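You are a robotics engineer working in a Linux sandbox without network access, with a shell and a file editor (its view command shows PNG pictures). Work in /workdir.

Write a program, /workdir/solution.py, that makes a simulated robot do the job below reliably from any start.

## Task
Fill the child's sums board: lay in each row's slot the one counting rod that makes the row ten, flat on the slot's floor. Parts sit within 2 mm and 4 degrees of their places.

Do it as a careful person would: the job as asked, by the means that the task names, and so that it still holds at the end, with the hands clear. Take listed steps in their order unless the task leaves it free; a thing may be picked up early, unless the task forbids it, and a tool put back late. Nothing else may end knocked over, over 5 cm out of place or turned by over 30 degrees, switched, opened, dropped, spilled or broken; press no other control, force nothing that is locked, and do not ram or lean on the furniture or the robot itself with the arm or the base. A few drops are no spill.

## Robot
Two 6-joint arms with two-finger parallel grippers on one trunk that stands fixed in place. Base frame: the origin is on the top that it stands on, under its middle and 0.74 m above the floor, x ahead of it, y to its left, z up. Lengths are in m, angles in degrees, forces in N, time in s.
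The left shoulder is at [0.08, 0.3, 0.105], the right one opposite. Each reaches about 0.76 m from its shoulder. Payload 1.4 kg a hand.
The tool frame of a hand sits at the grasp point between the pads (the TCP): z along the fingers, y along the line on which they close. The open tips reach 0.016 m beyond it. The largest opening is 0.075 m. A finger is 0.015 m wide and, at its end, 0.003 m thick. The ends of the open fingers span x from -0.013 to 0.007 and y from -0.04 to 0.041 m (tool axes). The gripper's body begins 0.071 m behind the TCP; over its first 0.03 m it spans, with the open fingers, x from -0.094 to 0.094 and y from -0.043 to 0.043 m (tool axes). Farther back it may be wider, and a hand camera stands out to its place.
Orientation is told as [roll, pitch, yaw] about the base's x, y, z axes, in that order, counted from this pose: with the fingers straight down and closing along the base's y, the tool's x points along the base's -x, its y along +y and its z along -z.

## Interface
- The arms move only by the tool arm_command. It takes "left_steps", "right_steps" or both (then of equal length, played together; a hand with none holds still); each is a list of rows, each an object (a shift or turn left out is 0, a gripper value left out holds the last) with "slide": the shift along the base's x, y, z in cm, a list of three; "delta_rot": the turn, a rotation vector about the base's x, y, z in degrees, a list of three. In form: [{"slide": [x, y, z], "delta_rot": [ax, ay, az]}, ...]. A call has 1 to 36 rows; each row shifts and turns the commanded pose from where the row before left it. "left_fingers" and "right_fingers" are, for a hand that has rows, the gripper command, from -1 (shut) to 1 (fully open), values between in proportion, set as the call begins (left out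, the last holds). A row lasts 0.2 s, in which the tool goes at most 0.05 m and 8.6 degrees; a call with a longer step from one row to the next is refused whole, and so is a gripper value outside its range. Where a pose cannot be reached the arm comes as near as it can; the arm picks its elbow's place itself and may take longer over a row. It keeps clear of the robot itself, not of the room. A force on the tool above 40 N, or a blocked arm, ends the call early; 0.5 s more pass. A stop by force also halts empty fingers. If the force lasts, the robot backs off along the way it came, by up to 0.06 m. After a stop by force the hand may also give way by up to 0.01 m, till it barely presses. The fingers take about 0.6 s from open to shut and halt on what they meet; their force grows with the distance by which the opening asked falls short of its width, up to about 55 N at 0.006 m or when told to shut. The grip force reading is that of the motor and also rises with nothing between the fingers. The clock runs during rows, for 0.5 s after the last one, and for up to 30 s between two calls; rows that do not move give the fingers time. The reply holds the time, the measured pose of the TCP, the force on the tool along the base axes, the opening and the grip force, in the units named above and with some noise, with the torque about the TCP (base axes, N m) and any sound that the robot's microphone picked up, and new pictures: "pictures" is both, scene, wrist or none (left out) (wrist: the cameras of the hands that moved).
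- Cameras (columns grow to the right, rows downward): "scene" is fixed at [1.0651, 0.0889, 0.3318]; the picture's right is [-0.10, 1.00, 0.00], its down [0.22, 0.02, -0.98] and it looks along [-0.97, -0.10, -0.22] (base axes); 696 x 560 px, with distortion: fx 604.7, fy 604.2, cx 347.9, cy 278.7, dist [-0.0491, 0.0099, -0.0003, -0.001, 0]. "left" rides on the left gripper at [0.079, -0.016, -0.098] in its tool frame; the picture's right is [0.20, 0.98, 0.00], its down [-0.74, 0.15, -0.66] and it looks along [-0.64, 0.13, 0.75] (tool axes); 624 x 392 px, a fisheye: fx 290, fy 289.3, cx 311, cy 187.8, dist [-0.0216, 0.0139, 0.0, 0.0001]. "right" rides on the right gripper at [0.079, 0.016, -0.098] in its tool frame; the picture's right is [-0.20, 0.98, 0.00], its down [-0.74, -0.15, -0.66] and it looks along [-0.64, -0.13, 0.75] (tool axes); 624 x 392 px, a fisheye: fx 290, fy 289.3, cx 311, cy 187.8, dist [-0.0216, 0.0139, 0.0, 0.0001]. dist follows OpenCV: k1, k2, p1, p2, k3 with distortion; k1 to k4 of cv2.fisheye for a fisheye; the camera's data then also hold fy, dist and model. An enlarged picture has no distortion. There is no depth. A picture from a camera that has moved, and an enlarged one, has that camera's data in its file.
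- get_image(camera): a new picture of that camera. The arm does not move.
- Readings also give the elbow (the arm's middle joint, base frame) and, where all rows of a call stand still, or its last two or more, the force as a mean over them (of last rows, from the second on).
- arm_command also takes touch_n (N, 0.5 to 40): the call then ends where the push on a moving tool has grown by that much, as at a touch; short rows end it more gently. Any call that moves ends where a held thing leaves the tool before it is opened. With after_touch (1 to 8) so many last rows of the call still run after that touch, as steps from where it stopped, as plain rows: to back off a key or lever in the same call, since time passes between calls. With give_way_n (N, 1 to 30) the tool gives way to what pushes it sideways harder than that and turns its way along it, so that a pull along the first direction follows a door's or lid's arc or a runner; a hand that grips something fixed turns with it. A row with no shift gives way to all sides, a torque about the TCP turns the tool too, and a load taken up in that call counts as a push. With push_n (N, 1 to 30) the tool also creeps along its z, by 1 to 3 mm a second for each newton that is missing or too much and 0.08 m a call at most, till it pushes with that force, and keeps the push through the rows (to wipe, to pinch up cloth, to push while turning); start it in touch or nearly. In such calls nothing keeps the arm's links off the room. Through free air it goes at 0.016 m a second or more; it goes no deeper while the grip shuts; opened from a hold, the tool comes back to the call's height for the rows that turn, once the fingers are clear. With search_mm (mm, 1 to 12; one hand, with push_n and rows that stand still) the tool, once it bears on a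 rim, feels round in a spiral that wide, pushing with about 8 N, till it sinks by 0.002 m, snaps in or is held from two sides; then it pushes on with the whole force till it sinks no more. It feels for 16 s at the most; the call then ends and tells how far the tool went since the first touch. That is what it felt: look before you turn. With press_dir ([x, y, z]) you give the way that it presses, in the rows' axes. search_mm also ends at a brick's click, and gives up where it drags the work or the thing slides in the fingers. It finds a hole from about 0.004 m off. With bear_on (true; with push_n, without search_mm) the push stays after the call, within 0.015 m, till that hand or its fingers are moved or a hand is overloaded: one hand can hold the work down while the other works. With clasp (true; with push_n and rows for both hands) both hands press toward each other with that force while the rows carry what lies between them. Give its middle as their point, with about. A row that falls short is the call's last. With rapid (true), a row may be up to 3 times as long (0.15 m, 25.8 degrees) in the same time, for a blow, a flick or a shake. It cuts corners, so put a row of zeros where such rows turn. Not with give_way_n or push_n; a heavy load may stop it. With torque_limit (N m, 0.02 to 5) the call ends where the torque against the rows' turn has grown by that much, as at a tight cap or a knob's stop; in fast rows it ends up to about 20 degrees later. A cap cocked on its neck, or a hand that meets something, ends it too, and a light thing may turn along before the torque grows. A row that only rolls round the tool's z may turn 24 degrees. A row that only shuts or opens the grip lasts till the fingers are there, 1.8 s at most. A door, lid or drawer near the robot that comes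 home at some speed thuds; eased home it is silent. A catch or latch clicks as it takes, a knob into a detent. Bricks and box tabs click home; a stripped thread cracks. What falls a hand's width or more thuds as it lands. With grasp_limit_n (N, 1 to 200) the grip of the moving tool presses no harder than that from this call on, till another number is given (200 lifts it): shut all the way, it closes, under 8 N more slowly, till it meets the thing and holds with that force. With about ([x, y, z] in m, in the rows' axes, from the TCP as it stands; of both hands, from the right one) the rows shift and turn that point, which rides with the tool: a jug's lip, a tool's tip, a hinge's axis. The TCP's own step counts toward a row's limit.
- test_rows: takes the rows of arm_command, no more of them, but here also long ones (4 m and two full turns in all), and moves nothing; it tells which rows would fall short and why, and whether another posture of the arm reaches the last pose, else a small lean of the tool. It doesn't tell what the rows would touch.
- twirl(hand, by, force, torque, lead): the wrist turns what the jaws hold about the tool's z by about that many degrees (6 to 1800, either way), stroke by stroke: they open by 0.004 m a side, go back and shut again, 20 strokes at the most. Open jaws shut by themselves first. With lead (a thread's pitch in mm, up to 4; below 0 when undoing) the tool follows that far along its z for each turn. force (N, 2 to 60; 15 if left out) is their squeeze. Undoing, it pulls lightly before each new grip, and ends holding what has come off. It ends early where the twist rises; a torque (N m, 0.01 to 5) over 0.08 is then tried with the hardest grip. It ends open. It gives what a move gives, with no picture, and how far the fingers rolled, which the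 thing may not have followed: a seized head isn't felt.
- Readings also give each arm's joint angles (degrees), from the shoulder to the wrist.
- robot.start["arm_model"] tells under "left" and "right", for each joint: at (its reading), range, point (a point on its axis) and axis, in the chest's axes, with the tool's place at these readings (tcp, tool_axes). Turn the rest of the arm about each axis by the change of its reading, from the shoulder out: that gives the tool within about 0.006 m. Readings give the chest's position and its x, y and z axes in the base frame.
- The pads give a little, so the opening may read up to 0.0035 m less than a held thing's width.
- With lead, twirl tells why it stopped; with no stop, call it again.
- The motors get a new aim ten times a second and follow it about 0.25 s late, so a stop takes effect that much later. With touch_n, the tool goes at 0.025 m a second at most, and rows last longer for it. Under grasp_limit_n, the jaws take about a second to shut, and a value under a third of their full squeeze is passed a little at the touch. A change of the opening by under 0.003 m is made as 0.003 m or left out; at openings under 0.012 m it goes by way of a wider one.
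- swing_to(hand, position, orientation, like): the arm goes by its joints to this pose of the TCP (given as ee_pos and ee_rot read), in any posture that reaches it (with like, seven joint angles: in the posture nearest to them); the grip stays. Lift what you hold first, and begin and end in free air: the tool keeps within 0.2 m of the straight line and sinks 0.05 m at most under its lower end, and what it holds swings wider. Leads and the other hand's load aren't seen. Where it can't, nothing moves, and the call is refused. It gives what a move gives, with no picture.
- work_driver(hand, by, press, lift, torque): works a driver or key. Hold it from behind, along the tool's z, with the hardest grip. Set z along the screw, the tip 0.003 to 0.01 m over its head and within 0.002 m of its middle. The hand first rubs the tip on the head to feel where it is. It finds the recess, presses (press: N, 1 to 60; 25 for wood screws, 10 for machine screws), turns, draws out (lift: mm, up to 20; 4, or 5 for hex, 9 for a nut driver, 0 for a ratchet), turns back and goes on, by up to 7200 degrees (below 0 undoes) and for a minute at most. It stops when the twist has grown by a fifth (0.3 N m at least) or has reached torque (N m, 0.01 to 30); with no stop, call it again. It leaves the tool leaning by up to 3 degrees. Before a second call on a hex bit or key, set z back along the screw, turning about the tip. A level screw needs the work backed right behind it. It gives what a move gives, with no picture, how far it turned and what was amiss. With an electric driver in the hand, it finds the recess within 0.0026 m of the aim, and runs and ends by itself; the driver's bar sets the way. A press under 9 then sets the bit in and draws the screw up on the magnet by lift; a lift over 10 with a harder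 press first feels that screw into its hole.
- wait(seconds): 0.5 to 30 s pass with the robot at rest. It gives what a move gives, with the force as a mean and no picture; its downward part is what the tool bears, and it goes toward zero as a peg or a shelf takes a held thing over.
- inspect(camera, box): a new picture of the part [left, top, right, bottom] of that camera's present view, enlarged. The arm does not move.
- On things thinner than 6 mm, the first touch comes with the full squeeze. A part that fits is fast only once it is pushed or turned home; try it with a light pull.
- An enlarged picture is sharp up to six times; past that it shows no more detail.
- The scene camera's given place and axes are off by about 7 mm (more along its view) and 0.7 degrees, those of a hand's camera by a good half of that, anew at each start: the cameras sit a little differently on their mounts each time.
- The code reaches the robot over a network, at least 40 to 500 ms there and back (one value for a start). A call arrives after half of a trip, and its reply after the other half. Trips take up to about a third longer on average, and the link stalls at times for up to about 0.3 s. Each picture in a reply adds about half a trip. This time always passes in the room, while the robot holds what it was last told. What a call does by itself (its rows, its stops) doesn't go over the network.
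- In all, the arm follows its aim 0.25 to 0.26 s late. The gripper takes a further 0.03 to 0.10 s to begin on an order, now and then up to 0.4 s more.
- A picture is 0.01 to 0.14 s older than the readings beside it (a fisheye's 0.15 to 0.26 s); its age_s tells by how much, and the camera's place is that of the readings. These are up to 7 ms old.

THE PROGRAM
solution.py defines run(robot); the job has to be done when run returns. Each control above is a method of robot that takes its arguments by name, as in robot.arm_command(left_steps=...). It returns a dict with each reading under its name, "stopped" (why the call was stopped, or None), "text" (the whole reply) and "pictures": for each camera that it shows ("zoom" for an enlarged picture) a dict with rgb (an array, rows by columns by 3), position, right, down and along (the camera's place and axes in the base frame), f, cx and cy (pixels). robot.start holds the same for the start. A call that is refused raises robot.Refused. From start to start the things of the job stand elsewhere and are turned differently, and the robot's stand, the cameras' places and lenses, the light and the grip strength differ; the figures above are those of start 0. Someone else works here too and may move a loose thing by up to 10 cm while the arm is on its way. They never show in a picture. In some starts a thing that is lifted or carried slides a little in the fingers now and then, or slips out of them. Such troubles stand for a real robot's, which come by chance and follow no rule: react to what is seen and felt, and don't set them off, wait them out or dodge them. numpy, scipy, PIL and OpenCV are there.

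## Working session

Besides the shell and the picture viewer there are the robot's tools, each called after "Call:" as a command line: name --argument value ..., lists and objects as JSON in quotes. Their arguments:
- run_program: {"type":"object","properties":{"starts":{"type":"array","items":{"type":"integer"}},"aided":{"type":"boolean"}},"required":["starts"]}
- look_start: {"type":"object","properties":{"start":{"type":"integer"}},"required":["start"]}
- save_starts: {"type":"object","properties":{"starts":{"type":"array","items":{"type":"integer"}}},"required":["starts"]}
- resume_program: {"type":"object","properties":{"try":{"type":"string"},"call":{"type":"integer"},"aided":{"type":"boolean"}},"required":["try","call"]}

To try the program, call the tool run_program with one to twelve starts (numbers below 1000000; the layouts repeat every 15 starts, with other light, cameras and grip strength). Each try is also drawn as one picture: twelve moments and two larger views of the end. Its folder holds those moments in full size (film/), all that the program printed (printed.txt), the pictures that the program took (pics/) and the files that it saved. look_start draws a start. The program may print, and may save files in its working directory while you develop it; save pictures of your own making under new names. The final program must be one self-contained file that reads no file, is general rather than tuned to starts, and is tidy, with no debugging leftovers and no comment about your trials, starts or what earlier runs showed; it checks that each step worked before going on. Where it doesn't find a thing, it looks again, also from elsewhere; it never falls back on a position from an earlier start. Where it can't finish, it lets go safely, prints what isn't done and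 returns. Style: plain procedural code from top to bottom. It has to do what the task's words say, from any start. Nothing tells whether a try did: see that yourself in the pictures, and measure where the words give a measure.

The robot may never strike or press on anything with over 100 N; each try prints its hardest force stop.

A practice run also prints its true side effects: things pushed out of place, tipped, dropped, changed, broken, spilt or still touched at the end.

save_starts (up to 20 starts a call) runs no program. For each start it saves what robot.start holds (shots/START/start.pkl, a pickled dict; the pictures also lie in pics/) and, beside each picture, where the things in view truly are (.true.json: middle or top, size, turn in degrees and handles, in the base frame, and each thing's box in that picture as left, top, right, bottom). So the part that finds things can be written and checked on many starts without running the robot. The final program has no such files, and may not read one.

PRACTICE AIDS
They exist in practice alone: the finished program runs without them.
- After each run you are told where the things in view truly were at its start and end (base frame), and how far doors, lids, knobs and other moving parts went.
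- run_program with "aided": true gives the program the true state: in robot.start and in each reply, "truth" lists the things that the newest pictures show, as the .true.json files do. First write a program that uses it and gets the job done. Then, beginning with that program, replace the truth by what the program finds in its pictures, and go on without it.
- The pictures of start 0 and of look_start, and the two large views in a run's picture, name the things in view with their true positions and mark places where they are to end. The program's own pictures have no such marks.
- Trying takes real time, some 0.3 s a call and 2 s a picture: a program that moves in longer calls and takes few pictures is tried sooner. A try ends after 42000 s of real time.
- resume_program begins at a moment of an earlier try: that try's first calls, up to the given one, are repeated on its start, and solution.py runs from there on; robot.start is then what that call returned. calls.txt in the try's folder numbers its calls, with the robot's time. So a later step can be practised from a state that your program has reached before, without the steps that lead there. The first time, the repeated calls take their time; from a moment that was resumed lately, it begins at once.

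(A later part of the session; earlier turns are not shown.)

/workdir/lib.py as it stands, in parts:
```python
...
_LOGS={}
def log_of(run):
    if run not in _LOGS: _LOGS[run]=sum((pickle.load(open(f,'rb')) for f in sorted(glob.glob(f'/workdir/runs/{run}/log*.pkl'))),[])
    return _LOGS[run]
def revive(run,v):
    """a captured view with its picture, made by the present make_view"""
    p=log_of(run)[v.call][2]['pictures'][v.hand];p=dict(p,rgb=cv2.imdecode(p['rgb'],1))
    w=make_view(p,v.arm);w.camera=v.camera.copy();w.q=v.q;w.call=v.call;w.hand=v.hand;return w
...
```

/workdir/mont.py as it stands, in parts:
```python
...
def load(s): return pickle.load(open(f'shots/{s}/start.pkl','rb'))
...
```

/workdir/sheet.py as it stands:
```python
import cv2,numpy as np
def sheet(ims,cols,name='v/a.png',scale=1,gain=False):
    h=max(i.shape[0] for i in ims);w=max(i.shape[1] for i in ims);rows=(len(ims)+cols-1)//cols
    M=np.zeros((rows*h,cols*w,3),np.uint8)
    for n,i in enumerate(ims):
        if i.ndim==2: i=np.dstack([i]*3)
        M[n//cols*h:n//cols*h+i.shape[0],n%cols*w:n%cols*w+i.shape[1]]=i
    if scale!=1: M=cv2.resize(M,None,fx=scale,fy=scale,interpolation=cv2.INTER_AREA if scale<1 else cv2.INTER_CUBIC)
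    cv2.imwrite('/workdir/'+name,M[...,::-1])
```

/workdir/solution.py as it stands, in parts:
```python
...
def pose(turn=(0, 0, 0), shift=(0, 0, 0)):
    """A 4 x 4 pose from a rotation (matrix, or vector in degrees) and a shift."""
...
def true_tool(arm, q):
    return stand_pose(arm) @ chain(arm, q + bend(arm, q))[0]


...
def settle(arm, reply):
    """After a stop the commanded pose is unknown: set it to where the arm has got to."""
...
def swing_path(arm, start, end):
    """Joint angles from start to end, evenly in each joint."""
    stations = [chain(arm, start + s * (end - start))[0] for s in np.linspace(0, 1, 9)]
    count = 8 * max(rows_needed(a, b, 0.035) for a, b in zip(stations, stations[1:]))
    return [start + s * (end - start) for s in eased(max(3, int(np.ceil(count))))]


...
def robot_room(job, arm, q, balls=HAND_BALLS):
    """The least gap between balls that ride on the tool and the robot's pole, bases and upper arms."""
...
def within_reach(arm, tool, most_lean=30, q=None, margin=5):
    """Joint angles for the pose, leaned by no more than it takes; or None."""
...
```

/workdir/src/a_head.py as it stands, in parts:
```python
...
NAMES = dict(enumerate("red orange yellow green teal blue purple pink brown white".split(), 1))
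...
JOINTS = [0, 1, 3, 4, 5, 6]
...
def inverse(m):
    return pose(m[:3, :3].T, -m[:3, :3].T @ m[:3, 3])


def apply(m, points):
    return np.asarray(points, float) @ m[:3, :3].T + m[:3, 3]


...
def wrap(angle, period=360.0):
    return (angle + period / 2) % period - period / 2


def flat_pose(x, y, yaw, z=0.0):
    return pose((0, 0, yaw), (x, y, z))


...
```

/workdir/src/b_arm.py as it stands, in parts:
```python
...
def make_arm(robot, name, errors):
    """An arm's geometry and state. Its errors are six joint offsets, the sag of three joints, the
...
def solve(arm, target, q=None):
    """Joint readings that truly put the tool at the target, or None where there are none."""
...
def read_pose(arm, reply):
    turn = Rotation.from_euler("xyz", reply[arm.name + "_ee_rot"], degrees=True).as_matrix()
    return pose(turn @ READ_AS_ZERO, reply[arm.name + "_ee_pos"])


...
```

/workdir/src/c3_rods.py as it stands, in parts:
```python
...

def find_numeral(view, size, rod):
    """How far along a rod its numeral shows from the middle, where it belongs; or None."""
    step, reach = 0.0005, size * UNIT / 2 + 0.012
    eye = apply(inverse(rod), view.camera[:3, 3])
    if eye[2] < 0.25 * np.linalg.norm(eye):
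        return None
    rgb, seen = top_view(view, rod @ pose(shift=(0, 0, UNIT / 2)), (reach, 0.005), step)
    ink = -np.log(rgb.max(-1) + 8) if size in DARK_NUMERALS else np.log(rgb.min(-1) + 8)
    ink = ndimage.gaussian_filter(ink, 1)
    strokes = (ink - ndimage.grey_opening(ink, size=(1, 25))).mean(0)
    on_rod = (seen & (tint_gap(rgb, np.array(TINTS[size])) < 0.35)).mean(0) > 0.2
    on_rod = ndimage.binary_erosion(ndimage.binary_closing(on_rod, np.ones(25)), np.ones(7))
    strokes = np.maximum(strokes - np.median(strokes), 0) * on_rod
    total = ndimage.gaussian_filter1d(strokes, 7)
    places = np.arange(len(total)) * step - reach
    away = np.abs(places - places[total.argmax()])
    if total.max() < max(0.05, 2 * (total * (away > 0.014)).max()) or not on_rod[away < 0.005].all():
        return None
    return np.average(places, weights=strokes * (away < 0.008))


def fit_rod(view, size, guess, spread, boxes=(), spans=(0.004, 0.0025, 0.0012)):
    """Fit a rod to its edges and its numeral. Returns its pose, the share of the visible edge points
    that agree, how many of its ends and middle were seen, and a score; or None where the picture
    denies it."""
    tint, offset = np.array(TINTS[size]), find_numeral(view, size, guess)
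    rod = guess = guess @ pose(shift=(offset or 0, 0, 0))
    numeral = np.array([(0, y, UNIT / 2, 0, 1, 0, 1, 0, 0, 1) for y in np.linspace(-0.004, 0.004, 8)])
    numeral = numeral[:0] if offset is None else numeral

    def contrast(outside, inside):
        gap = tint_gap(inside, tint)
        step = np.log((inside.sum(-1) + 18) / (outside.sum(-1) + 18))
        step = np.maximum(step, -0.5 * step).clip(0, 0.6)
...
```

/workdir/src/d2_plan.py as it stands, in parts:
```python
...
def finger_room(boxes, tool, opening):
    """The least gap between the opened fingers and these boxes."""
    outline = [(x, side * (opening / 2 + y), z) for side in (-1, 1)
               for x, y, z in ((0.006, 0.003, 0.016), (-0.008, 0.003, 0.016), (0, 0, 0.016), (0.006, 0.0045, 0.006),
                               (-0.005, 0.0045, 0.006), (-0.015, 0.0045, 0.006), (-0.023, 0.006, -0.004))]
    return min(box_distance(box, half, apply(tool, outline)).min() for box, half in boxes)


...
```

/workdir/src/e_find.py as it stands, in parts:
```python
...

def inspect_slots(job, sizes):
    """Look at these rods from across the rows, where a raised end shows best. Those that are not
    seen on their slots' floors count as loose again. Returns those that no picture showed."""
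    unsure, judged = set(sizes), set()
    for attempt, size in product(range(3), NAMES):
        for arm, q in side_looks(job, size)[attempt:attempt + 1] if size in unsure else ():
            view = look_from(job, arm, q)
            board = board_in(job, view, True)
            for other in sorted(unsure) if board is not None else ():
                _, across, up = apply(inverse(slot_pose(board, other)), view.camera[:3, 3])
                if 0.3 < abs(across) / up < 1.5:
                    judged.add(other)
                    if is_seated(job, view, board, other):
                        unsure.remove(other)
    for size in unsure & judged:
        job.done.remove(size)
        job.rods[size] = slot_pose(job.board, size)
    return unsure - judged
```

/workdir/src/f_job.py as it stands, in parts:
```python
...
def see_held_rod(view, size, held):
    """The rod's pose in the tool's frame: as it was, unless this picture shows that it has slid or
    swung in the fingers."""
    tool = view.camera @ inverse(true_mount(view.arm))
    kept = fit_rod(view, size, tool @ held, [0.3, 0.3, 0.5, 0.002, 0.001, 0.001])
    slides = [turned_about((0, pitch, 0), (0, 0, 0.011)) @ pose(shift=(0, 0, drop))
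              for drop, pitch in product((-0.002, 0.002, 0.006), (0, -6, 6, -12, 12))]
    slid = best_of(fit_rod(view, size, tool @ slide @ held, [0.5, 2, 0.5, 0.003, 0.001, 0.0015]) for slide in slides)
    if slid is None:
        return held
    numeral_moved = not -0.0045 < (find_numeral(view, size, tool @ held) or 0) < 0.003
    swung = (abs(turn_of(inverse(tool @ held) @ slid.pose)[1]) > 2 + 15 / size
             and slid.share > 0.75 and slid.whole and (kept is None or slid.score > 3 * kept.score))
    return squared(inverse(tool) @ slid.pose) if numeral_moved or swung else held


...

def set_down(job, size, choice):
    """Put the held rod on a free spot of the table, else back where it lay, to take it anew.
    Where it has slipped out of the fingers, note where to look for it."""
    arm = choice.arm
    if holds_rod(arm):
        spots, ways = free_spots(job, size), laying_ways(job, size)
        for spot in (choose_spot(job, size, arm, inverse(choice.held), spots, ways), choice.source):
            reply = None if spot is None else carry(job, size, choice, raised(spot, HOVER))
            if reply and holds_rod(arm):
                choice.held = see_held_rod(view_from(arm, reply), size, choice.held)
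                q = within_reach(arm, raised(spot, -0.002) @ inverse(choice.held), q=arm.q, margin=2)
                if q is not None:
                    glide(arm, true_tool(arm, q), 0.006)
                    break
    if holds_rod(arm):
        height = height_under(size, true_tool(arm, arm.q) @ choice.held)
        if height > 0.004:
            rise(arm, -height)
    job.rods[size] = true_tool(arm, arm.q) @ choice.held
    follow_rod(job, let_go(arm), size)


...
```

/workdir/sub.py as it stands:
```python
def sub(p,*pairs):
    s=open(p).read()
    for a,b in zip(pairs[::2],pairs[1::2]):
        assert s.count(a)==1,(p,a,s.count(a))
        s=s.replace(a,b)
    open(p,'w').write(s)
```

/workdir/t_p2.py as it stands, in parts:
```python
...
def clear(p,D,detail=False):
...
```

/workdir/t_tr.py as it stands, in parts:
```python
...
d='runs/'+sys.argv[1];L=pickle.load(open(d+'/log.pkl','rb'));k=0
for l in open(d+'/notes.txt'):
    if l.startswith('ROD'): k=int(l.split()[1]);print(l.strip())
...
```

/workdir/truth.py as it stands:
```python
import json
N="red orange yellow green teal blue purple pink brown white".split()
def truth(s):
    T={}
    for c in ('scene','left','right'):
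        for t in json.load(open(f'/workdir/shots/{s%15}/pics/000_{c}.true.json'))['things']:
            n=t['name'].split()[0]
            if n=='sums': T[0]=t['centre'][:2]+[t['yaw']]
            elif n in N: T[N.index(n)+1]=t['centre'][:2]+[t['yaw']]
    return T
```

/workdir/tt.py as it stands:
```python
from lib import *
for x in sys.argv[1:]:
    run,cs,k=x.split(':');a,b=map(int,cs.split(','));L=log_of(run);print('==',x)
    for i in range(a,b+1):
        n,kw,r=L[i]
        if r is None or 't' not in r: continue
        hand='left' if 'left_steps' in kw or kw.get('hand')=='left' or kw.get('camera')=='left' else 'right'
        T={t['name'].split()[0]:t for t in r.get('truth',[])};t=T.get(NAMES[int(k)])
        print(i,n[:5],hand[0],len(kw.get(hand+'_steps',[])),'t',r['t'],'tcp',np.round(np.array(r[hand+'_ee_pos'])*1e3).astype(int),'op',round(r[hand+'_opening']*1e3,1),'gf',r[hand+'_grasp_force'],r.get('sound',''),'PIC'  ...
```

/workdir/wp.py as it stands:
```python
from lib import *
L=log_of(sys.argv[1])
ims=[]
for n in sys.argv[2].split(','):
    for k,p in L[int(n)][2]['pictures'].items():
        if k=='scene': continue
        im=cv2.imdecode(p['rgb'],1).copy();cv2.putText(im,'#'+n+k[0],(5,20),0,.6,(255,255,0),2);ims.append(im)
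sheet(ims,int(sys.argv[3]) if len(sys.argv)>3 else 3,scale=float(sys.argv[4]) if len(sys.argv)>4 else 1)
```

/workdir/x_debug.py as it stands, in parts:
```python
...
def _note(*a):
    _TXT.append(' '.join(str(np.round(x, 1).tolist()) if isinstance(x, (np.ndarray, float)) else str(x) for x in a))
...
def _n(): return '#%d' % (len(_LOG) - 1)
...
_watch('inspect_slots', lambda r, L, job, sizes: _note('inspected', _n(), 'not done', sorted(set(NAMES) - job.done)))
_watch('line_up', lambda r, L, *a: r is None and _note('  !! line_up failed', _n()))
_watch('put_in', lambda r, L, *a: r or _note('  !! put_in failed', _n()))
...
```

```bash
cd /workdir && python - <<'E'
from sub import sub
sub('src/c3_rods.py',
'''def find_numeral(view, size, rod):
    """How far along a rod its numeral shows from the middle, where it belongs; or None."""''',
'''def find_numeral(view, size, rod, within):
    """How far along a rod its numeral shows from the middle; None unless it is within so much of it."""''',
'''    return np.average(places, weights=strokes * (away < 0.008))
''','''    place = np.average(places, weights=strokes * (away < 0.008))
    return place if abs(place) < within else None
''',
'''find_numeral(view, size, guess)''','''find_numeral(view, size, guess, 0.01 if spread[3] < 0.01 else np.inf)''')
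sub('src/f_job.py','''find_numeral(view, size, tool @ held) or 0''','''find_numeral(view, size, tool @ held, 0.01) or 0''')
sub('src/d2_plan.py','''    """The least gap between the opened fingers and these boxes."""''','''    """The least gap between these boxes and the gripper with its opened fingers."""''',
'''(-0.015, 0.0045, 0.006), (-0.023, 0.006, -0.004))]''','''(-0.015, 0.0045, 0.006), (-0.023, 0.006, -0.004),
                               (-0.094, 0.03, -0.056), (0.1, 0.012, -0.08))]''')
E
cat > x_drop.py <<'E'


# ---- development: drop each rod once on its way, to practise the recovery
_rng = np.random.default_rng()
_dropped = set()
_play = play
def play(arm, path, opening=None, picture=False):
    fr, L = _sys._getframe(1), None
    while fr:
        if fr.f_code.co_name == 'carry': L = fr.f_locals
        fr = fr.f_back
    if L is None or L['size'] in _dropped or len(path) < 4:
        return _play(arm, path, opening, picture)
    _dropped.add(L['size'])
    k = int(np.clip(len(path) * _rng.uniform(0.3, 0.9), 1, len(path) - 2))
    _play(arm, path[:k])
    t = true_tool(arm, arm.goal) @ pose((_rng.uniform(-1, 1) * 12, _rng.uniform(-1, 1) * min(25, 60 / L['size']), 0))
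    q = within_reach(arm, t, 0, arm.q)
    d = 0
    if q is not None and robot_room(L['job'], arm, q) > 0.02:
        d = q - arm.goal
        _play(arm, swing_path(arm, arm.goal, q))
    _play(arm, [p + d for p in path[k:k + 2]], 0.024)
    r = _play(arm, [arm.goal] * 3, 0)
    _note('  !! INJECTED DROP', L['size'], _n())
    r['stopped'] = 'injected'
    settle(arm, r)
    return r
E
cat > build.sh <<'E'
#!/bin/bash
cd /workdir; cat src/*.py > solution.py
[ "$1" = final ] || cat x_debug.py >> solution.py
[ "$1" = drop ] && cat x_drop.py >> solution.py
python -c "import ast;ast.parse(open('solution.py').read())"
E
./build.sh drop; df -h /workdir | tail -1
```

```text
/dev/vda        252G  2.6G   79G   4% /
```

Call:
run_program --starts '[17,19,20]' --aided true

```text
start 17: the program ran to its end; ended at 894 s after 322 calls; force stops 0; side effects: none; picture: runs/015_start17/film.png
truly, at the start (base frame, m): sums board middle [0.329, 0.238, 0.008], turned 53.0 degrees; red counting rod middle [0.196, 0.098, 0.009], turned 42.0 degrees; orange counting rod middle [0.47, 0.353, 0.009], turned 50.0 degrees; yellow counting rod middle [0.25, 0.477, 0.009], turned 64.0 degrees; green counting rod middle [0.307, -0.048, 0.009], turned 62.0 degrees; teal counting rod middle [0.056, 0.11, 0.009], turned 18.0 degrees; blue counting rod middle [0.461, 0.415, 0.009], turned 58.0 degrees; purple counting rod middle [0.112, 0.058, 0.009], turned 48.0 degrees; pink counting rod middle [0.556, 0.359, 0.009], turned 83.0 degrees; brown counting rod middle [0.407, 0.485, 0.009], turned 50.0 degrees; white counting rod middle [0.227, -0.019, 0.009], turned 52.0 degrees; clamp leaflet middle [0.242, 0.505, -0.247], turned 55.0 degrees
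truly, at the end (base frame, m): sums board middle [0.325, 0.239, 0.008], turned 53.0 degrees; red counting rod middle [0.261, 0.38, 0.018], turned 143.0 degrees; orange counting rod middle [0.279, 0.355, 0.018], turned -127.0 degrees; yellow counting rod middle [0.298, 0.33, 0.018], turned 53.0 degrees; green counting rod middle [0.317, 0.305, 0.018], turned 53.0 degrees; teal counting rod middle [0.336, 0.279, 0.018], turned 53.0 degrees; blue counting rod middle [0.355, 0.254, 0.018], turned 53.0 degrees; purple counting rod middle [0.373, 0.229, 0.018], turned 54.0 degrees; pink counting rod middle [0.392, 0.204, 0.018], turned 54.0 degrees; brown counting rod middle [0.412, 0.179, 0.018], turned 53.0 degrees; white counting rod middle [0.43, 0.154, 0.018], turned 53.0 degrees
All ten rods were seen lying in their slots.
59 events

start 19: the program ran to its end; ended at 921 s after 327 calls; force stops 0; side effects: none; picture: runs/015_start19/film.png
truly, at the start (base frame, m): sums board middle [0.322, 0.301, 0.008], turned 75.0 degrees; red counting rod middle [0.344, 0.141, 0.009], turned 81.0 degrees; orange counting rod middle [0.423, 0.535, 0.009], turned 69.0 degrees; yellow counting rod middle [0.186, 0.525, 0.009], turned 63.0 degrees; green counting rod middle [0.353, 0.039, 0.009], turned 69.0 degrees; teal counting rod middle [0.085, 0.114, 0.009], turned 80.0 degrees; blue counting rod middle [0.372, 0.506, 0.009], turned 69.0 degrees; purple counting rod middle [0.207, 0.086, 0.009], turned 71.0 degrees; pink counting rod middle [0.524, 0.485, 0.009], turned 77.0 degrees; brown counting rod middle [0.319, 0.579, 0.009], turned 66.0 degrees; white counting rod middle [0.27, 0.003, 0.009], turned 63.0 degrees; clamp leaflet middle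 [0.153, 0.534, -0.247], turned 75.0 degrees
truly, at the end (base frame, m): sums board middle [0.317, 0.301, 0.008], turned 75.0 degrees; red counting rod middle [0.207, 0.409, 0.018], turned 22.0 degrees; orange counting rod middle [0.233, 0.391, 0.018], turned -105.0 degrees; yellow counting rod middle [0.26, 0.375, 0.018], turned 75.0 degrees; green counting rod middle [0.287, 0.358, 0.018], turned -105.0 degrees; teal counting rod middle [0.313, 0.342, 0.018], turned 75.0 degrees; blue counting rod middle [0.34, 0.325, 0.018], turned 75.0 degrees; purple counting rod middle [0.366, 0.309, 0.018], turned 75.0 degrees; pink counting rod middle [0.393, 0.292, 0.018], turned 75.0 degrees; brown counting rod middle [0.42, 0.276, 0.018], turned 75.0 degrees; white counting rod middle [0.446, 0.26, 0.018], turned 75.0 degrees
All ten rods were seen lying in their slots.
53 events

start 20: the program ran to its end; ended at 1152 s after 385 calls; force stops 0; side effects: none; picture: runs/015_start20/film.png
truly, at the start (base frame, m): sums board middle [0.265, 0.077, 0.008], turned 89.0 degrees; red counting rod middle [0.156, -0.081, 0.009], turned 50.0 degrees; orange counting rod middle [0.371, 0.27, 0.009], turned 57.0 degrees; yellow counting rod middle [0.185, 0.334, 0.009], turned 90.0 degrees; green counting rod middle [0.407, -0.129, 0.009], turned 96.0 degrees; teal counting rod middle [0.093, -0.105, 0.009], turned 61.0 degrees; blue counting rod middle [0.303, 0.339, 0.009], turned 81.0 degrees; purple counting rod middle [0.206, -0.16, 0.009], turned 84.0 degrees; pink counting rod middle [0.423, 0.287, 0.009], turned 89.0 degrees; brown counting rod middle [0.25, 0.366, 0.009], turned 91.0 degrees; white counting rod middle [0.293, -0.221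, 0.009], turned 83.0 degrees
truly, at the end (base frame, m): sums board middle [0.266, 0.075, 0.008], turned 89.0 degrees; red counting rod middle [0.132, 0.151, 0.018], turned 179.0 degrees; orange counting rod middle [0.162, 0.142, 0.018], turned -91.0 degrees; yellow counting rod middle [0.192, 0.133, 0.018], turned 89.0 degrees; green counting rod middle [0.222, 0.123, 0.018], turned 90.0 degrees; teal counting rod middle [0.251, 0.114, 0.018], turned 89.0 degrees; blue counting rod middle [0.281, 0.105, 0.018], turned 90.0 degrees; purple counting rod middle [0.311, 0.096, 0.018], turned 89.0 degrees; pink counting rod middle [0.341, 0.086, 0.018], turned 89.0 degrees; brown counting rod middle [0.371, 0.077, 0.018], turned -91.0 degrees; white counting rod middle [0.401, 0.067, 0.018], turned 89.0 degrees
All ten rods were seen lying in their slots.
66 events
```

```bash
cd /workdir && cat > ev.py <<'E'
"""events of runs in short; with the true pose of each dropped rod"""
from lib import *
import re
for run in sys.argv[1:]:
  for d in sorted(glob.glob(f'runs/{run}')):
    run=d[5:];L=log_of(run);print('=====',run);out=[]
    def tr(k,n):
        for i in range(n,min(len(L),n+30)):
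            r=L[i][2]
            if r and r['pictures']:
                T={t['name'].split()[0]:t for t in r.get('truth',[])}
                if NAMES[k] in T and 'sums' in T:
                    t,b=T[NAMES[k]],T['sums'];p=apply(inverse(flat_pose(*b['centre'][:2],b['yaw'])),t['centre'])*1e3
                    return f"[{p[0]:.0f},{p[1]:.0f},{p[2]:.0f} y{wrap(t['yaw']-b['yaw']):.0f} t{t['tilt']}]"
        return ''
    for l in open(d+'/notes.txt'):
        l=l.strip()
        if l.startswith('ROD'):
            m=re.match(r"ROD (\d+) (#\d+) t \S* ?(.*)",l);g=m[3]
            mm_=re.match(r"\('(\w)\w+', (\S+), 'turn', .*'pitch', (\S+), 'roll', (\S+), 'reach', (\S+), 'open', (\S+), (.*)\)",g)
            out.append(f"\n{m[1]}{m[2]} "+(f"{mm_[1]} c{mm_[2]} p{mm_[3]} r{mm_[4]} x{mm_[5]}"+(' SHIFT' if mm_[7]=='None' else '') if mm_ else 'NO GRIP'))
        elif 'INJECTED' in l:
            m=re.search(r'(\d+) #(\d+)',l);out.append('DROP'+tr(int(m[1]),int(m[2])));last=int(m[1])
        elif 'left the tool' in l: out.append('SLIP'+re.search(r'#\d+',l)[0]+tr(int(out[[i for i,o in enumerate(out) if o[0]=='\n'][-1]].split('#')[0]),int(re.search(r'#(\d+)',l)[1])))
        elif 'inspect_slots' in l: out.append('ns'+l.split()[3]+l.split()[4])
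        elif ('line_up failed' in l or 'set_down' in l and ('True' in l or 'moved' in l)) and any(o[:4] in('DROP','SLIP') for o in out[-1:]): pass
        elif '!!' in l or l.startswith(('find','END','Trace','board')): out.append(l.replace('!! ','')[:90]+';')
        elif l.startswith('seated'): out.append('OK')
        elif l.startswith('glide'): out.append('g')
        elif l.startswith('??'): out.append('?')
    t=' '.join(out).split('\n')
    print('\n'.join(x for x in t if not re.fullmatch(r'\S+ \w c\S+ p\S+ r\S+ x\S+( g){0,4} OK ?',x)))
    lib_logs=__import__('lib')._LOGS;lib_logs.clear()
E
python ev.py '015*'
```

```text
===== 015_start17
board #8 6 [326.6, 235.7, 52.8]; find #10 [1, 2, 3, 4, 5, 6, 7, 8, 9, 10] missing [] fingers [5, 4]; 
10#12 l c0.9 p0 r0 x55 follow #13 10 UNSEEN take_rod; NOT TAKEN 10 #15 None; find #16 [10] missing [] fingers [5, 4]; 
10#18 l c5.4 p8 r0 x40 DROP[-300,-101,9 y-4 t180] 
10#32 l c3.0 p16 r0 x55 slid #38 [0.0, -5.1, 0.0, 8.1, 0.0, -0.9]; g OK OK 
9#47 l c0.1 p0 r0 x55 DROP[18,-104,24 y0 t26] 
9#61 l c8.4 p16 r8 x55 follow #63 9 moved take_rod; NOT TAKEN 9 #63 None; 
9#64 l c0.7 p0 r0 x55 follow #66 9 moved take_rod; NOT TAKEN 9 #66 None; 
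8#81 l c1.9 p8 r0 x55 DROP[57,-109,36 y5 t0] 
7#110 l c3.1 p24 r0 x55 DROP[-6,-45,22 y0 t90] 
7#125 l c3.7 p16 r8 x55 follow #126 7 moved take_rod; NOT TAKEN 7 #126 None; 
6#140 l c0.1 p0 r0 x54 DROP[45,3,25 y16 t90] 
6#154 l c0.5 p0 r0 x54 follow #155 6 moved take_rod; NOT TAKEN 6 #155 None; 
6#156 l c1.1 p0 r0 x54 slid #162 [0.0, 6.8, 0.0, -0.5, 0.0, -5.6]; g OK 
5#170 l c-0.0 p0 r0 x45 DROP[-153,-6,19 y-16 t93] follow #183 5 UNSEEN set_down; set_down 5 #183 False; find #184 [5] missing [] fingers [5, 4]; 
5#186 l c0.2 p-8 r0 x45 follow #187 5 moved take_rod; NOT TAKEN 5 #187 None; 
4#201 l c1.5 p0 r0 x36 DROP[15,-18,36 y-1 t0] 
3#228 l c-0.3 p0 r0 x27 DROP[101,100,25 y38 t0] 
2#255 l c-0.3 p0 r0 x18 DROP[216,31,9 y-168 t90] 
1#282 l c-0.3 p0 r0 x9 follow #283 1 moved take_rod; NOT TAKEN 1 #283 None; 
1#284 l c2.4 p16 r0 x9 DROP[-64,-15,25 y66 t180] 
1#298 l c0.1 p0 r0 x9 reach_down failed #303; NOT TAKEN 1 #305 None; 
1#306 l c3.2 p8 r0 x9 g slid #313 [0.0, -11.9, 0.0, -0.6, 0.0, 1.2]; g OK END #322 t 894.0 cpu 125.4;
===== 015_start19
board #8 6 [328.5, 302.1, 75.0]; find #10 [1, 2, 3, 4, 5, 6, 7, 8, 9, 10] missing [] fingers [5, 4]; 
10#12 l c0.0 p0 r0 x55 DROP[-189,-128,18 y4 t174] 
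10#27 l c0.6 p-8 r0 x55 g g g g OK OK 
9#45 l c0.1 p0 r0 x55 SLIP#52[229,54,54 y-12 t180] DROP[229,54,54 y-12 t180] 
9#61 l c0.1 p0 r0 x55 g NOT SEATED 9 #73 lay_rod; 
8#76 l c2.0 p-16 r0 x55 DROP[147,-194,9 y35 t90] 
8#90 l c2.7 p0 r8 x55 slid #97 [0.0, 0.0, 0.0, -1.0, 0.0, -5.5]; g g NOT SEATED 8 #105 lay_rod; ns8#106 ns8#107 ns8#108 
7#123 l c0.7 p0 r0 x55 DROP[-85,-9,25 y-22 t90] 
6#154 l c0.4 p0 r0 x54 DROP[45,9,25 y13 t90] 
5#180 l c4.1 p0 r0 x45 DROP[24,15,22 y-1 t5] 
4#208 l c-0.2 p0 r0 x36 DROP[-135,-82,21 y45 t24] 
4#222 l c5.1 p-8 r0 x36 follow #224 4 moved take_rod; NOT TAKEN 4 #224 None; 
4#225 l c6.4 p-24 r8 x25 slid #231 [0.0, 6.1, 0.0, -1.7, 0.0, -0.0]; g OK 
3#240 l c-0.2 p0 r0 x27 DROP[80,95,25 y27 t90] 
2#267 l c0.4 p0 r0 x18 DROP[85,112,25 y79 t90] 
1#294 l c-0.2 p0 r0 x9 follow #295 1 moved take_rod; NOT TAKEN 1 #295 None; 
1#296 l c2.8 p0 r0 x9 DROP[-68,-37,25 y-67 t90] 
1#311 l c0.3 p0 r0 x9 g slid #318 [0.0, -5.7, 0.0, -0.0, 0.0, 1.3]; g OK END #327 t 920.9 cpu 102.6;
===== 015_start20
board #8 6 [259.8, 80.4, 90.2]; find #10 [1, 2, 3, 4, 5, 6, 7, 8, 9, 10] missing [] fingers [5, 4]; 
10#12 l c2.9 p-24 r0 x55 reach_down failed #18; NOT TAKEN 10 #20 None; 
10#21 l c6.1 p-16 r0 x40 reach_down failed #26; NOT TAKEN 10 #28 None; 
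10#31 r c8.5 p-8 r0 x55 DROP[-258,-97,9 y-9 t0] 
9#61 l c1.0 p8 r0 x55 DROP[148,-124,21 y-8 t89] 
9#75 l c2.6 p0 r0 x55 follow #76 9 moved take_rod; NOT TAKEN 9 #76 None; 
8#93 l c0.0 p0 r0 x55 DROP[149,-144,21 y23 t86] 
8#107 l c0.6 p0 r0 x55 others moved #108; NOT TAKEN 8 #108 None; 
8#109 l c0.3 p0 r0 x55 follow #111 8 moved reach_down; reach_down failed #111; NOT TAKEN 8 #113 None; 
8#114 l c3.9 p16 r0 x55 slid #120 [0.0, 0.3, 0.0, 6.2, 0.0, -1.6]; g OK 
7#127 l c0.9 p-8 r0 x55 DROP[-181,-6,17 y8 t8] 
6#155 l c-0.1 p0 r0 x54 DROP[70,23,25 y18 t0] 
5#182 l c1.9 p-16 r0 x45 DROP[-40,65,25 y-8 t90] 
5#196 l c3.6 p-8 r-8 x25 follow #197 5 moved take_rod; NOT TAKEN 5 #197 None; 
5#198 l c0.2 p-8 r0 x45 slid #203 [0.0, 6.6, 0.0, -3.0, 0.0, -4.1]; g OK 
4#212 r c1.0 p-8 r0 x36 DROP[44,49,24 y-10 t153] 
4#227 l c9.5 p8 r-16 x36 g slid #234 [0.0, 5.8, 0.0, -3.3, 0.0, -5.5]; g NOT SEATED 4 #240 lay_rod; ns4#241 ns4#244 ns4#247 
3#262 l c5.1 p0 r0 x27 DROP[153,48,9 y3 t90] 
3#278 r c27.0 p58 r0 x42 SHIFT follow #280 3 moved take_rod; NOT TAKEN 3 #280 None; 
2#296 l c3.1 p0 r0 x18 DROP[109,21,25 y-73 t90] 
1#325 r c2.6 p-8 r0 x9 DROP[-204,253,9 y74 t0] follow #338 1 UNSEEN set_down; set_down 1 #338 False; find #341 [1] missing [] fingers [5, 5]; 
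1#343 r c4.8 p-24 r0 x9 g g OK ns1#359 ns1#360 ns1#362 ns1#366 
1#370 l c7.3 p16 r0 x9 g OK END #385 t 1151.8 cpu 150.8;
```

```bash
cd /workdir && cat > t_y.py <<'E'
from lib import *
import lib
for s in range(15):
    T=truth(s);print(s,[round(wrap(T[k][2]-T[0][2])) for k in NAMES])
for d in sorted(glob.glob('runs/01[234]_*')):
    run=d[5:];L=log_of(run)
    if not L: continue
    last={}
    for n,k,r in L:
        if r and r.get('pictures'):
            for t in r.get('truth',[]): last[t['name'].split()[0]]=t
    if last: print(run,[round(wrap(last[NAMES[k]]['yaw']-last['sums']['yaw'])) for k in NAMES])
    lib._LOGS.clear()
E
python t_y.py; python tt.py 015_start19:49,60:9 015_start20:352,372:1 | cut -c1-170; python - <<'E'
import json,glob
f=sorted(glob.glob('/workdir/shots/0/pics/*scene*.true.json'))[0]
for t in json.load(open(f))[:3] if isinstance(json.load(open(f)),list) else [json.load(open(f))]: print(str(t)[:1500])
E
```

```text
0 [14, -2, -30, 27, 14, -3, -4, 9, 10, 9]
1 [-18, -23, -25, -6, -42, -13, 4, 2, 4, -14]
2 [-11, -3, 11, 9, -35, 5, -5, 30, -3, -1]
3 [21, 4, -24, -3, -43, -10, -12, 16, -10, -26]
4 [6, -6, -12, -6, 5, -6, -4, 2, -9, -12]
5 [-39, -32, 1, 7, -28, -8, -5, 0, 2, -6]
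6 [-11, 12, 21, -38, -8, -8, -6, -13, -11, -5]
7 [-13, -23, -15, -26, 2, 16, 11, -12, -2, -11]
8 [-14, -9, -35, 9, 16, 2, -3, 18, -2, 0]
9 [-21, -22, -36, 27, -28, -6, 12, 7, -2, -2]
10 [12, -3, 17, 8, -5, -2, -2, 20, -13, -1]
11 [19, -26, -39, -24, 5, -1, 10, 2, -12, -2]
12 [-24, -13, -35, 6, 37, 12, -2, 1, -12, -9]
13 [-11, -32, -8, -31, 17, -7, -13, -13, -1, 1]
14 [14, 20, -20, 13, -33, 11, -4, 1, -9, 12]
012_start2 [-1, -1, -1, 0, 0, 0, 0, 0, 0, 0]
013_start5 [1, 0, 0, 0, 0, 0, 0, 0, 0, 0]
013_start6 [0, 0, -1, 0, 0, 0, 0, -1, -1, 0]
013_start7 [91, -1, 0, 0, 1, 0, 0, 0, 0, 0]
014_start0 [0, 0, 0, 0, 0, 0, 0, 0, 0, 0]
014_start1 [0, -1, -1, 0, -1, -1, 0, -1, -1, 0]
014_start10 [0, -1, -1, 0, 0, 0, 0, 0, 0, -180]
014_start11 [0, -25, 0, 0, 0, 0, 0, 0, 0, 0]
014_start12 [0, -1, 0, 0, -1, 0, 0, 0, 0, -180]
014_start13 [0, 0, 0, 0, 0, 0, 0, 0, 0, 0]
014_start3 [90, 0, 0, 0, 0, 0, 0, 0, 0, 0]
014_start9 [0, 0, 0, 0, 0, 0, 0, 0, 0, -1]
== 015_start19:49,60:9
49 arm_c l 8 t 153.5 tcp [312 549  23] op 31.8 gf 0.1  PIC (array([319, 579,   9]), 66.0, 0, [0.0, 0.018])
50 arm_c l 3 t 155.2 tcp [312 549  23] op 17.0 gf 55.1   
51 arm_c l 7 t 157.4 tcp [314 547  71] op 16.9 gf 55.0  PIC (array([323, 577,  56]), 65.0, 0, [0.047, 0.065])
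52 arm_c l 9 t 160.4 tcp [382 448  71] op 0.0 gf 42.1   
53 swing l 0 t 161.5 tcp [382 448  71] op 0.0 gf 42.3   
54 arm_c l 3 t 162.9 tcp [381 452  72] op 0.0 gf 42.5   
55 arm_c l 4 t 164.5 tcp [415 315  74] op 24.0 gf 0.0   
56 arm_c l 3 t 166.2 tcp [415 314  74] op 0.0 gf 42.7   
57 swing l 0 t 167.2 tcp [415 314  74] op 0.0 gf 42.4   
58 arm_c l 3 t 168.6 tcp [415 315  74] op 26.0 gf 0.1   
59 arm_c l 4 t 170.3 tcp [416 315 109] op 26.0 gf 0.1   
60 arm_c l 5 t 172.2 tcp [416 315 139] op 32.0 gf 0.1  PIC 
== 015_start20:352,372:1
352 arm_c r 4 t 1010.4 tcp [136 147  49] op 16.9 gf 58.3  PIC (array([129, 156,  33]), -179.0, 20, [0.021, 0.046])
353 arm_c r 36 t 1018.9 tcp [141 144  38] op 16.9 gf 57.8   
354 arm_c r 18 t 1023.2 tcp [132 146  39] op 16.9 gf 57.9   
355 arm_c r 3 t 1024.8 tcp [132 147  39] op 25.9 gf 0.1   
356 arm_c r 4 t 1026.4 tcp [132 146  68] op 25.9 gf 0.0   
357 arm_c r 5 t 1028.2 tcp [134 145  96] op 31.9 gf 0.1  PIC (array([132, 151,  18]), 179.0, 0, [0.009, 0.027])
358 arm_c r 35 t 1036.3 tcp [ 289 -304  417] op 31.9 gf 0.0   
359 arm_c l 22 t 1041.4 tcp [127 139  93] op 75.0 gf 0.1  PIC (array([132, 151,  18]), 179.0, 0, [0.009, 0.027])
360 arm_c l 11 t 1044.8 tcp [316  87  88] op 75.0 gf 0.1  PIC (array([132, 151,  18]), 179.0, 0, [0.009, 0.027])
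361 arm_c l 36 t 1053.0 tcp [145 131 103] op 75.0 gf 0.1   
362 arm_c l 13 t 1056.4 tcp [122 136  93] op 75.0 gf 0.0  PIC (array([132, 151,  18]), 179.0, 0, [0.009, 0.027])
363 arm_c l 36 t 1064.7 tcp [296 247 351] op 75.0 gf 0.1   
364 arm_c l 15 t 1068.4 tcp [297 302 411] op 75.0 gf 0.1   
365 arm_c r 36 t 1076.4 tcp [246  90 166] op 75.0 gf 0.1   
366 arm_c r 15 t 1080.1 tcp [137 145  94] op 75.0 gf 0.0  PIC (array([132, 151,  18]), 179.0, 0, [0.009, 0.027])
367 arm_c r 36 t 1089.9 tcp [ 337 -238  378] op 75.0 gf 0.1   
368 arm_c r 14 t 1093.5 tcp [ 289 -302  416] op 75.0 gf 0.0   
369 arm_c l 3 t 1095.5 tcp [297 303 411] op 31.7 gf 0.1   
371 arm_c l 32 t 1102.9 tcp [127 135  78] op 25.7 gf 0.2  PIC (array([132, 151,  18]), 179.0, 0, [0.009, 0.027])
372 arm_c l 6 t 1106.4 tcp [125 128  54] op 25.7 gf 0.0  PIC (array([132, 151,  18]), 179.0, 0, [0.009, 0.027])
{'time_s': 0.0, 'things': [{'name': 'sums board', 'centre': [0.262, 0.022, 0.008], 'size': [0.248, 0.32, 0.016], 'yaw': 88.0, 'tilt': 0, 'foot_top_z': [0.0, 0.016], 'box': [238, 341, 455, 451]}, {'name': 'red counting rod', 'centre': [0.322, -0.133, 0.009], 'size': [0.018, 0.018, 0.018], 'yaw': 102.0, 'tilt': 0, 'foot_top_z': [0.0, 0.018], 'box': [233, 389, 248, 407]}, {'name': 'orange counting rod', 'centre': [0.35, 0.211, 0.009], 'size': [0.036, 0.018, 0.018], 'yaw': 86.0, 'tilt': 0, 'foot_top_z': [0.0, 0.018], 'box': [493, 407, 525, 428]}, {'name': 'yellow counting rod', 'centre': [0.048, 0.139, 0.009], 'size': [0.054, 0.018, 0.018], 'yaw': 58.0, 'tilt': 0, 'foot_top_z': [0.0, 0.018], 'box': [423, 332, 457, 349]}, {'name': 'green counting rod', 'centre': [0.387, -0.234, 0.009], 'size': [0.072, 0.018, 0.018], 'yaw': 115.0, 'tilt': 0, 'foot_top_z': [0.0, 0.018], 'box': [115, 401, 178, 429]}, {'name': 'teal counting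 rod', 'centre': [0.132, -0.178, 0.009], 'size': [0.09, 0.018, 0.018], 'yaw': 102.0, 'tilt': 0, 'foot_top_z': [0.0, 0.018], 'box': [217, 343, 274, 358]}, {'name': 'blue counting rod', 'centre': [0.272, 0.218, 0.009], 'size': [0.108, 0.018, 0.018], 'yaw': 85.0, 'tilt': 0, 'foot_top_z': [0.0, 0.018], 'box': [465, 382, 548, 405]}, {'name': 'purple counting rod', 'centre': [0.196, -0.192, 0.009], 'size': [0.126, 0.018, 0.018], 'yaw': 84.0, 'tilt': 0, 'foot_top_z': [0.0, 0.018], 'box': [185, 353, 267, 374]}, {'name': 'pink counting rod', 'centre': [0.428, 0.248, 0.009],
```

```bash
cd /workdir && export OMP_NUM_THREADS=1; python wp.py 015_start20 359,362,366,14,16,18,24,25,26 3; python tt.py 015_start20:13,27:10 | cut -c1-170
```

```text
== 015_start20:13,27:10
13 arm_c l 36 t 63.4 tcp [ 298 -186   80] op 32.4 gf 0.0   
14 arm_c l 5 t 65.2 tcp [ 296 -198   76] op 32.4 gf 0.1  PIC (array([ 293, -221,    9]), 83.0, 0, [0.0, 0.018])
15 arm_c l 7 t 68.2 tcp [ 299 -182   50] op 32.4 gf 0.0  PIC (array([ 293, -221,    9]), 83.0, 0, [0.0, 0.018])
16 arm_c l 8 t 70.7 tcp [ 292 -194   31] op 32.4 gf 0.0  PIC (array([ 293, -221,    9]), 83.0, 0, [0.0, 0.018])
17 arm_c l 4 t 72.5 tcp [ 294 -190   30] op 32.4 gf 0.1  PIC (array([ 293, -221,    9]), 83.0, 0, [0.0, 0.018])
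18 arm_c l 4 t 74.3 tcp [ 297 -189   38] op 32.4 gf 0.0  PIC (array([ 293, -221,    9]), 83.0, 0, [0.0, 0.018])
19 arm_c l 3 t 75.9 tcp [ 297 -187   37] op 32.4 gf 0.2   
20 arm_c l 6 t 77.8 tcp [ 298 -183   81] op 32.4 gf 0.0   
22 arm_c l 4 t 84.5 tcp [ 292 -175   77] op 32.4 gf 0.1  PIC (array([ 293, -221,    9]), 83.0, 0, [0.0, 0.018])
23 arm_c l 6 t 87.1 tcp [ 300 -172   55] op 32.4 gf 0.0  PIC (array([ 293, -221,    9]), 83.0, 0, [0.0, 0.018])
24 arm_c l 9 t 89.8 tcp [ 291 -180   25] op 32.4 gf 0.1  PIC (array([ 293, -221,    9]), 83.0, 0, [0.0, 0.018])
25 arm_c l 4 t 91.6 tcp [ 293 -176   31] op 32.4 gf 0.1  PIC (array([ 293, -221,    9]), 83.0, 0, [0.0, 0.018])
26 arm_c l 4 t 93.3 tcp [ 299 -173   31] op 32.4 gf 0.2  PIC (array([ 293, -221,    9]), 83.0, 0, [0.0, 0.018])
27 arm_c l 3 t 94.8 tcp [ 299 -173   31] op 32.4 gf 0.0   
```

View /workdir/v/a.png

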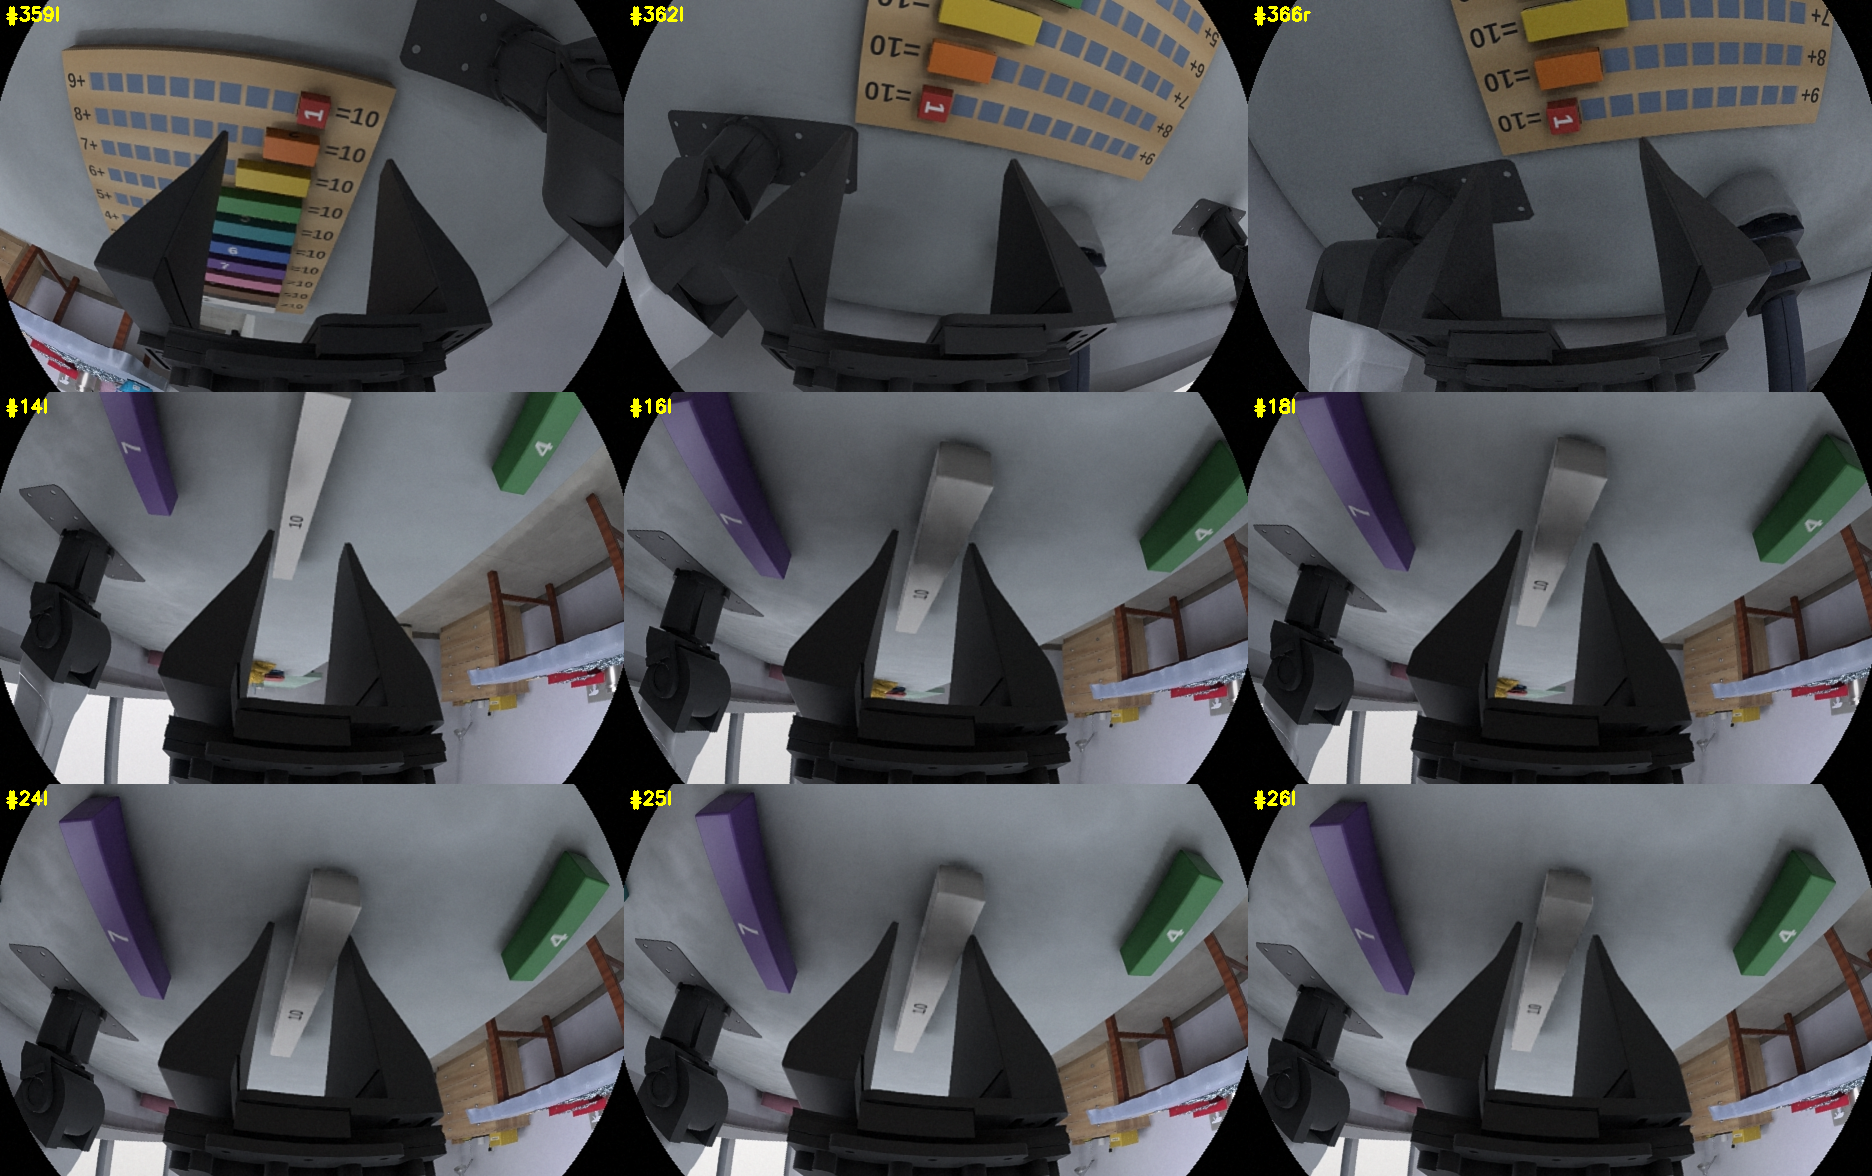

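```bash
cd /workdir && export OMP_NUM_THREADS=1; cat > t_lag.py <<'E'
from lib import *
import lib,os
def extract(run):
    L=log_of(run);st=L[0][2];rob=Record(start=dict(st));R=[]
    arms={n:make_arm(rob,n,np.zeros(17)) for n in('left','right')}
    raw={n:np.array(st[n+'_joint angles'])[JOINTS] for n in arms};cq=dict(raw)
    for i,(n,k,r) in enumerate(L):
        if r is None: continue
        if n=='swing_to':
            h=k['hand'];arms[h].command=read_pose(arms[h],{h+'_ee_rot':k['orientation'],h+'_ee_pos':k['position']});raw[h]=np.array(r[h+'_joint angles'])[JOINTS];cq[h]=np.array(k['like'])[JOINTS]
        if n!='arm_command': continue
        h='left' if 'left_steps' in k else 'right';a=arms[h];Q=[cq[h]]
        for row in k[h+'_steps']:
            a.command=pose(pose(row['delta_rot'])[:3,:3]@a.command[:3,:3],a.command[:3,3]+np.array(row['slide'])/100)
            q=solve(a,a.command,Q[-1]);Q.append(Q[-1] if q is None else q)
        q1=np.array(r[h+'_joint angles'])[JOINTS]
        R.append(dict(run=run,i=i,h=h,Q=np.array(Q),q0=raw[h],q1=q1,pic=bool(r['pictures']),stop=bool(r['stopped']),op=r[h+'_opening'],rad=np.linalg.norm(np.array(r[h+'_ee_pos'][:2])-a.base),z=r[h+'_ee_pos'][2]))
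        raw[h]=q1;cq[h]=Q[-1]
    lib._LOGS.clear();return R
if __name__=='__main__':
    R=sum((extract(d[5:]) for d in sorted(glob.glob('runs/01[45]_*'))),[]);pickle.dump(R,open('lag.pkl','wb'))
    for r in R:
        if r['run']=='015_start20' and 12<r['i']<30: print(r['i'],'cmd move',r['Q'][-1]-r['Q'][0],'moved',r['q1']-r['q0'],'lag',r['Q'][-1]-r['q1'])
E
python t_lag.py; python -c "import matplotlib" 
```

```text
13 cmd move [  31.97   63.55  -58.78  -21.2   -13.19 -112.04] moved [  31.8   62.6  -57.1  -20.9  -12.9 -111.4] lag [ 0.31  1.15 -1.08 -0.2  -0.33 -0.39]
14 cmd move [ 0.8   1.58 -1.44 -0.5  -0.32 -2.79] moved [ 0.8  2.4 -3.1 -0.2 -0.2 -2.7] lag [ 0.3   0.33  0.58 -0.5  -0.45 -0.48]
15 cmd move [-1.57 -6.78 15.1  -8.58 -0.01 -0.16] moved [-1.  -5.2 15.2 -8.5  0.  -0.4] lag [-0.27 -1.25  0.48 -0.58 -0.46 -0.24]
16 cmd move [ 1.93  4.47 -0.86 -2.52  1.43  1.98] moved [ 1.3  2.5 -0.3 -2.5  0.4  1.2] lag [ 0.36  0.72 -0.07 -0.6   0.57  0.54]
17 cmd move [-0.75 -2.38  1.21  0.07 -0.05 -1.53] moved [-0.3 -0.6  1.3 -0.4  0.1 -0.7] lag [-0.08 -1.06 -0.17 -0.14  0.42 -0.3 ]
18 cmd move [-0.61 -0.03 -1.36  1.69  0.12  1.44] moved [-0.4 -0.2 -1.6  1.4  0.1  0.8] lag [-0.29 -0.9   0.07  0.15  0.43  0.34]
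19 cmd move [0.   0.   0.16 0.   0.   0.  ] moved [ 0.  -0.2  0.7 -0.1  0.  -0.1] lag [-0.29 -0.7  -0.47  0.25  0.43  0.44]
20 cmd move [ -0.22   4.   -14.69  12.89  -0.02  -0.1 ] moved [ -0.3   2.1 -14.   12.3   0.1   0.3] lag [-0.21  1.21 -1.16  0.84  0.32  0.04]
22 cmd move [ 2.23  3.43 -6.5   7.    4.51 -1.8 ] moved [ 1.7  3.8 -7.3  7.4  4.3 -1.5] lag [ 0.32  0.83 -0.37  0.45  0.53 -0.26]
23 cmd move [-1.7   3.03 -0.52 -0.72 -1.49 -0.5 ] moved [-1.2  2.1  0.9 -1.2 -0.5 -0.6] lag [-0.18  1.77 -1.79  0.92 -0.46 -0.16]
24 cmd move [ 1.75  0.71  5.13 -5.18  0.69  1.72] moved [ 1.3  1.   4.8 -4.8  0.   1.1] lag [ 0.27  1.47 -1.46  0.54  0.23  0.46]
25 cmd move [-0.87 -3.16  0.12  0.88  0.67  0.42] moved [-0.4 -0.4 -0.7  1.1  0.4  0.6] lag [-0.2  -1.29 -0.64  0.32  0.5   0.28]
26 cmd move [-0.55 -1.46  3.94 -2.64  0.08 -1.41] moved [-0.5 -1.8  3.6 -2.4  0.4 -0.6] lag [-0.25 -0.95 -0.29  0.08  0.18 -0.54]
27 cmd move [-0.    0.04 -0.17  0.16 -0.   -0.  ] moved [0. 0. 0. 0. 0. 0.] lag [-0.25 -0.91 -0.46  0.24  0.18 -0.54]
28 cmd move [-0.22 -3.32 -4.22  4.88  0.14 -0.03] moved [-0.3 -3.1 -5.   5.4  0.2 -0.2] lag [-0.17 -1.13  0.31 -0.28  0.12 -0.37]
29 cmd move [-63.47 -70.83  22.52  13.63   8.28  34.78] moved [-63.7 -71.4  22.3  13.2   8.2  33.8] lag [ 0.06 -0.56  0.54  0.15  0.2   0.61]Traceback (most recent call last):
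  File "<string>", line 1, in <module>
    import matplotlib
ModuleNotFoundError: No module named 'matplotlib'
```

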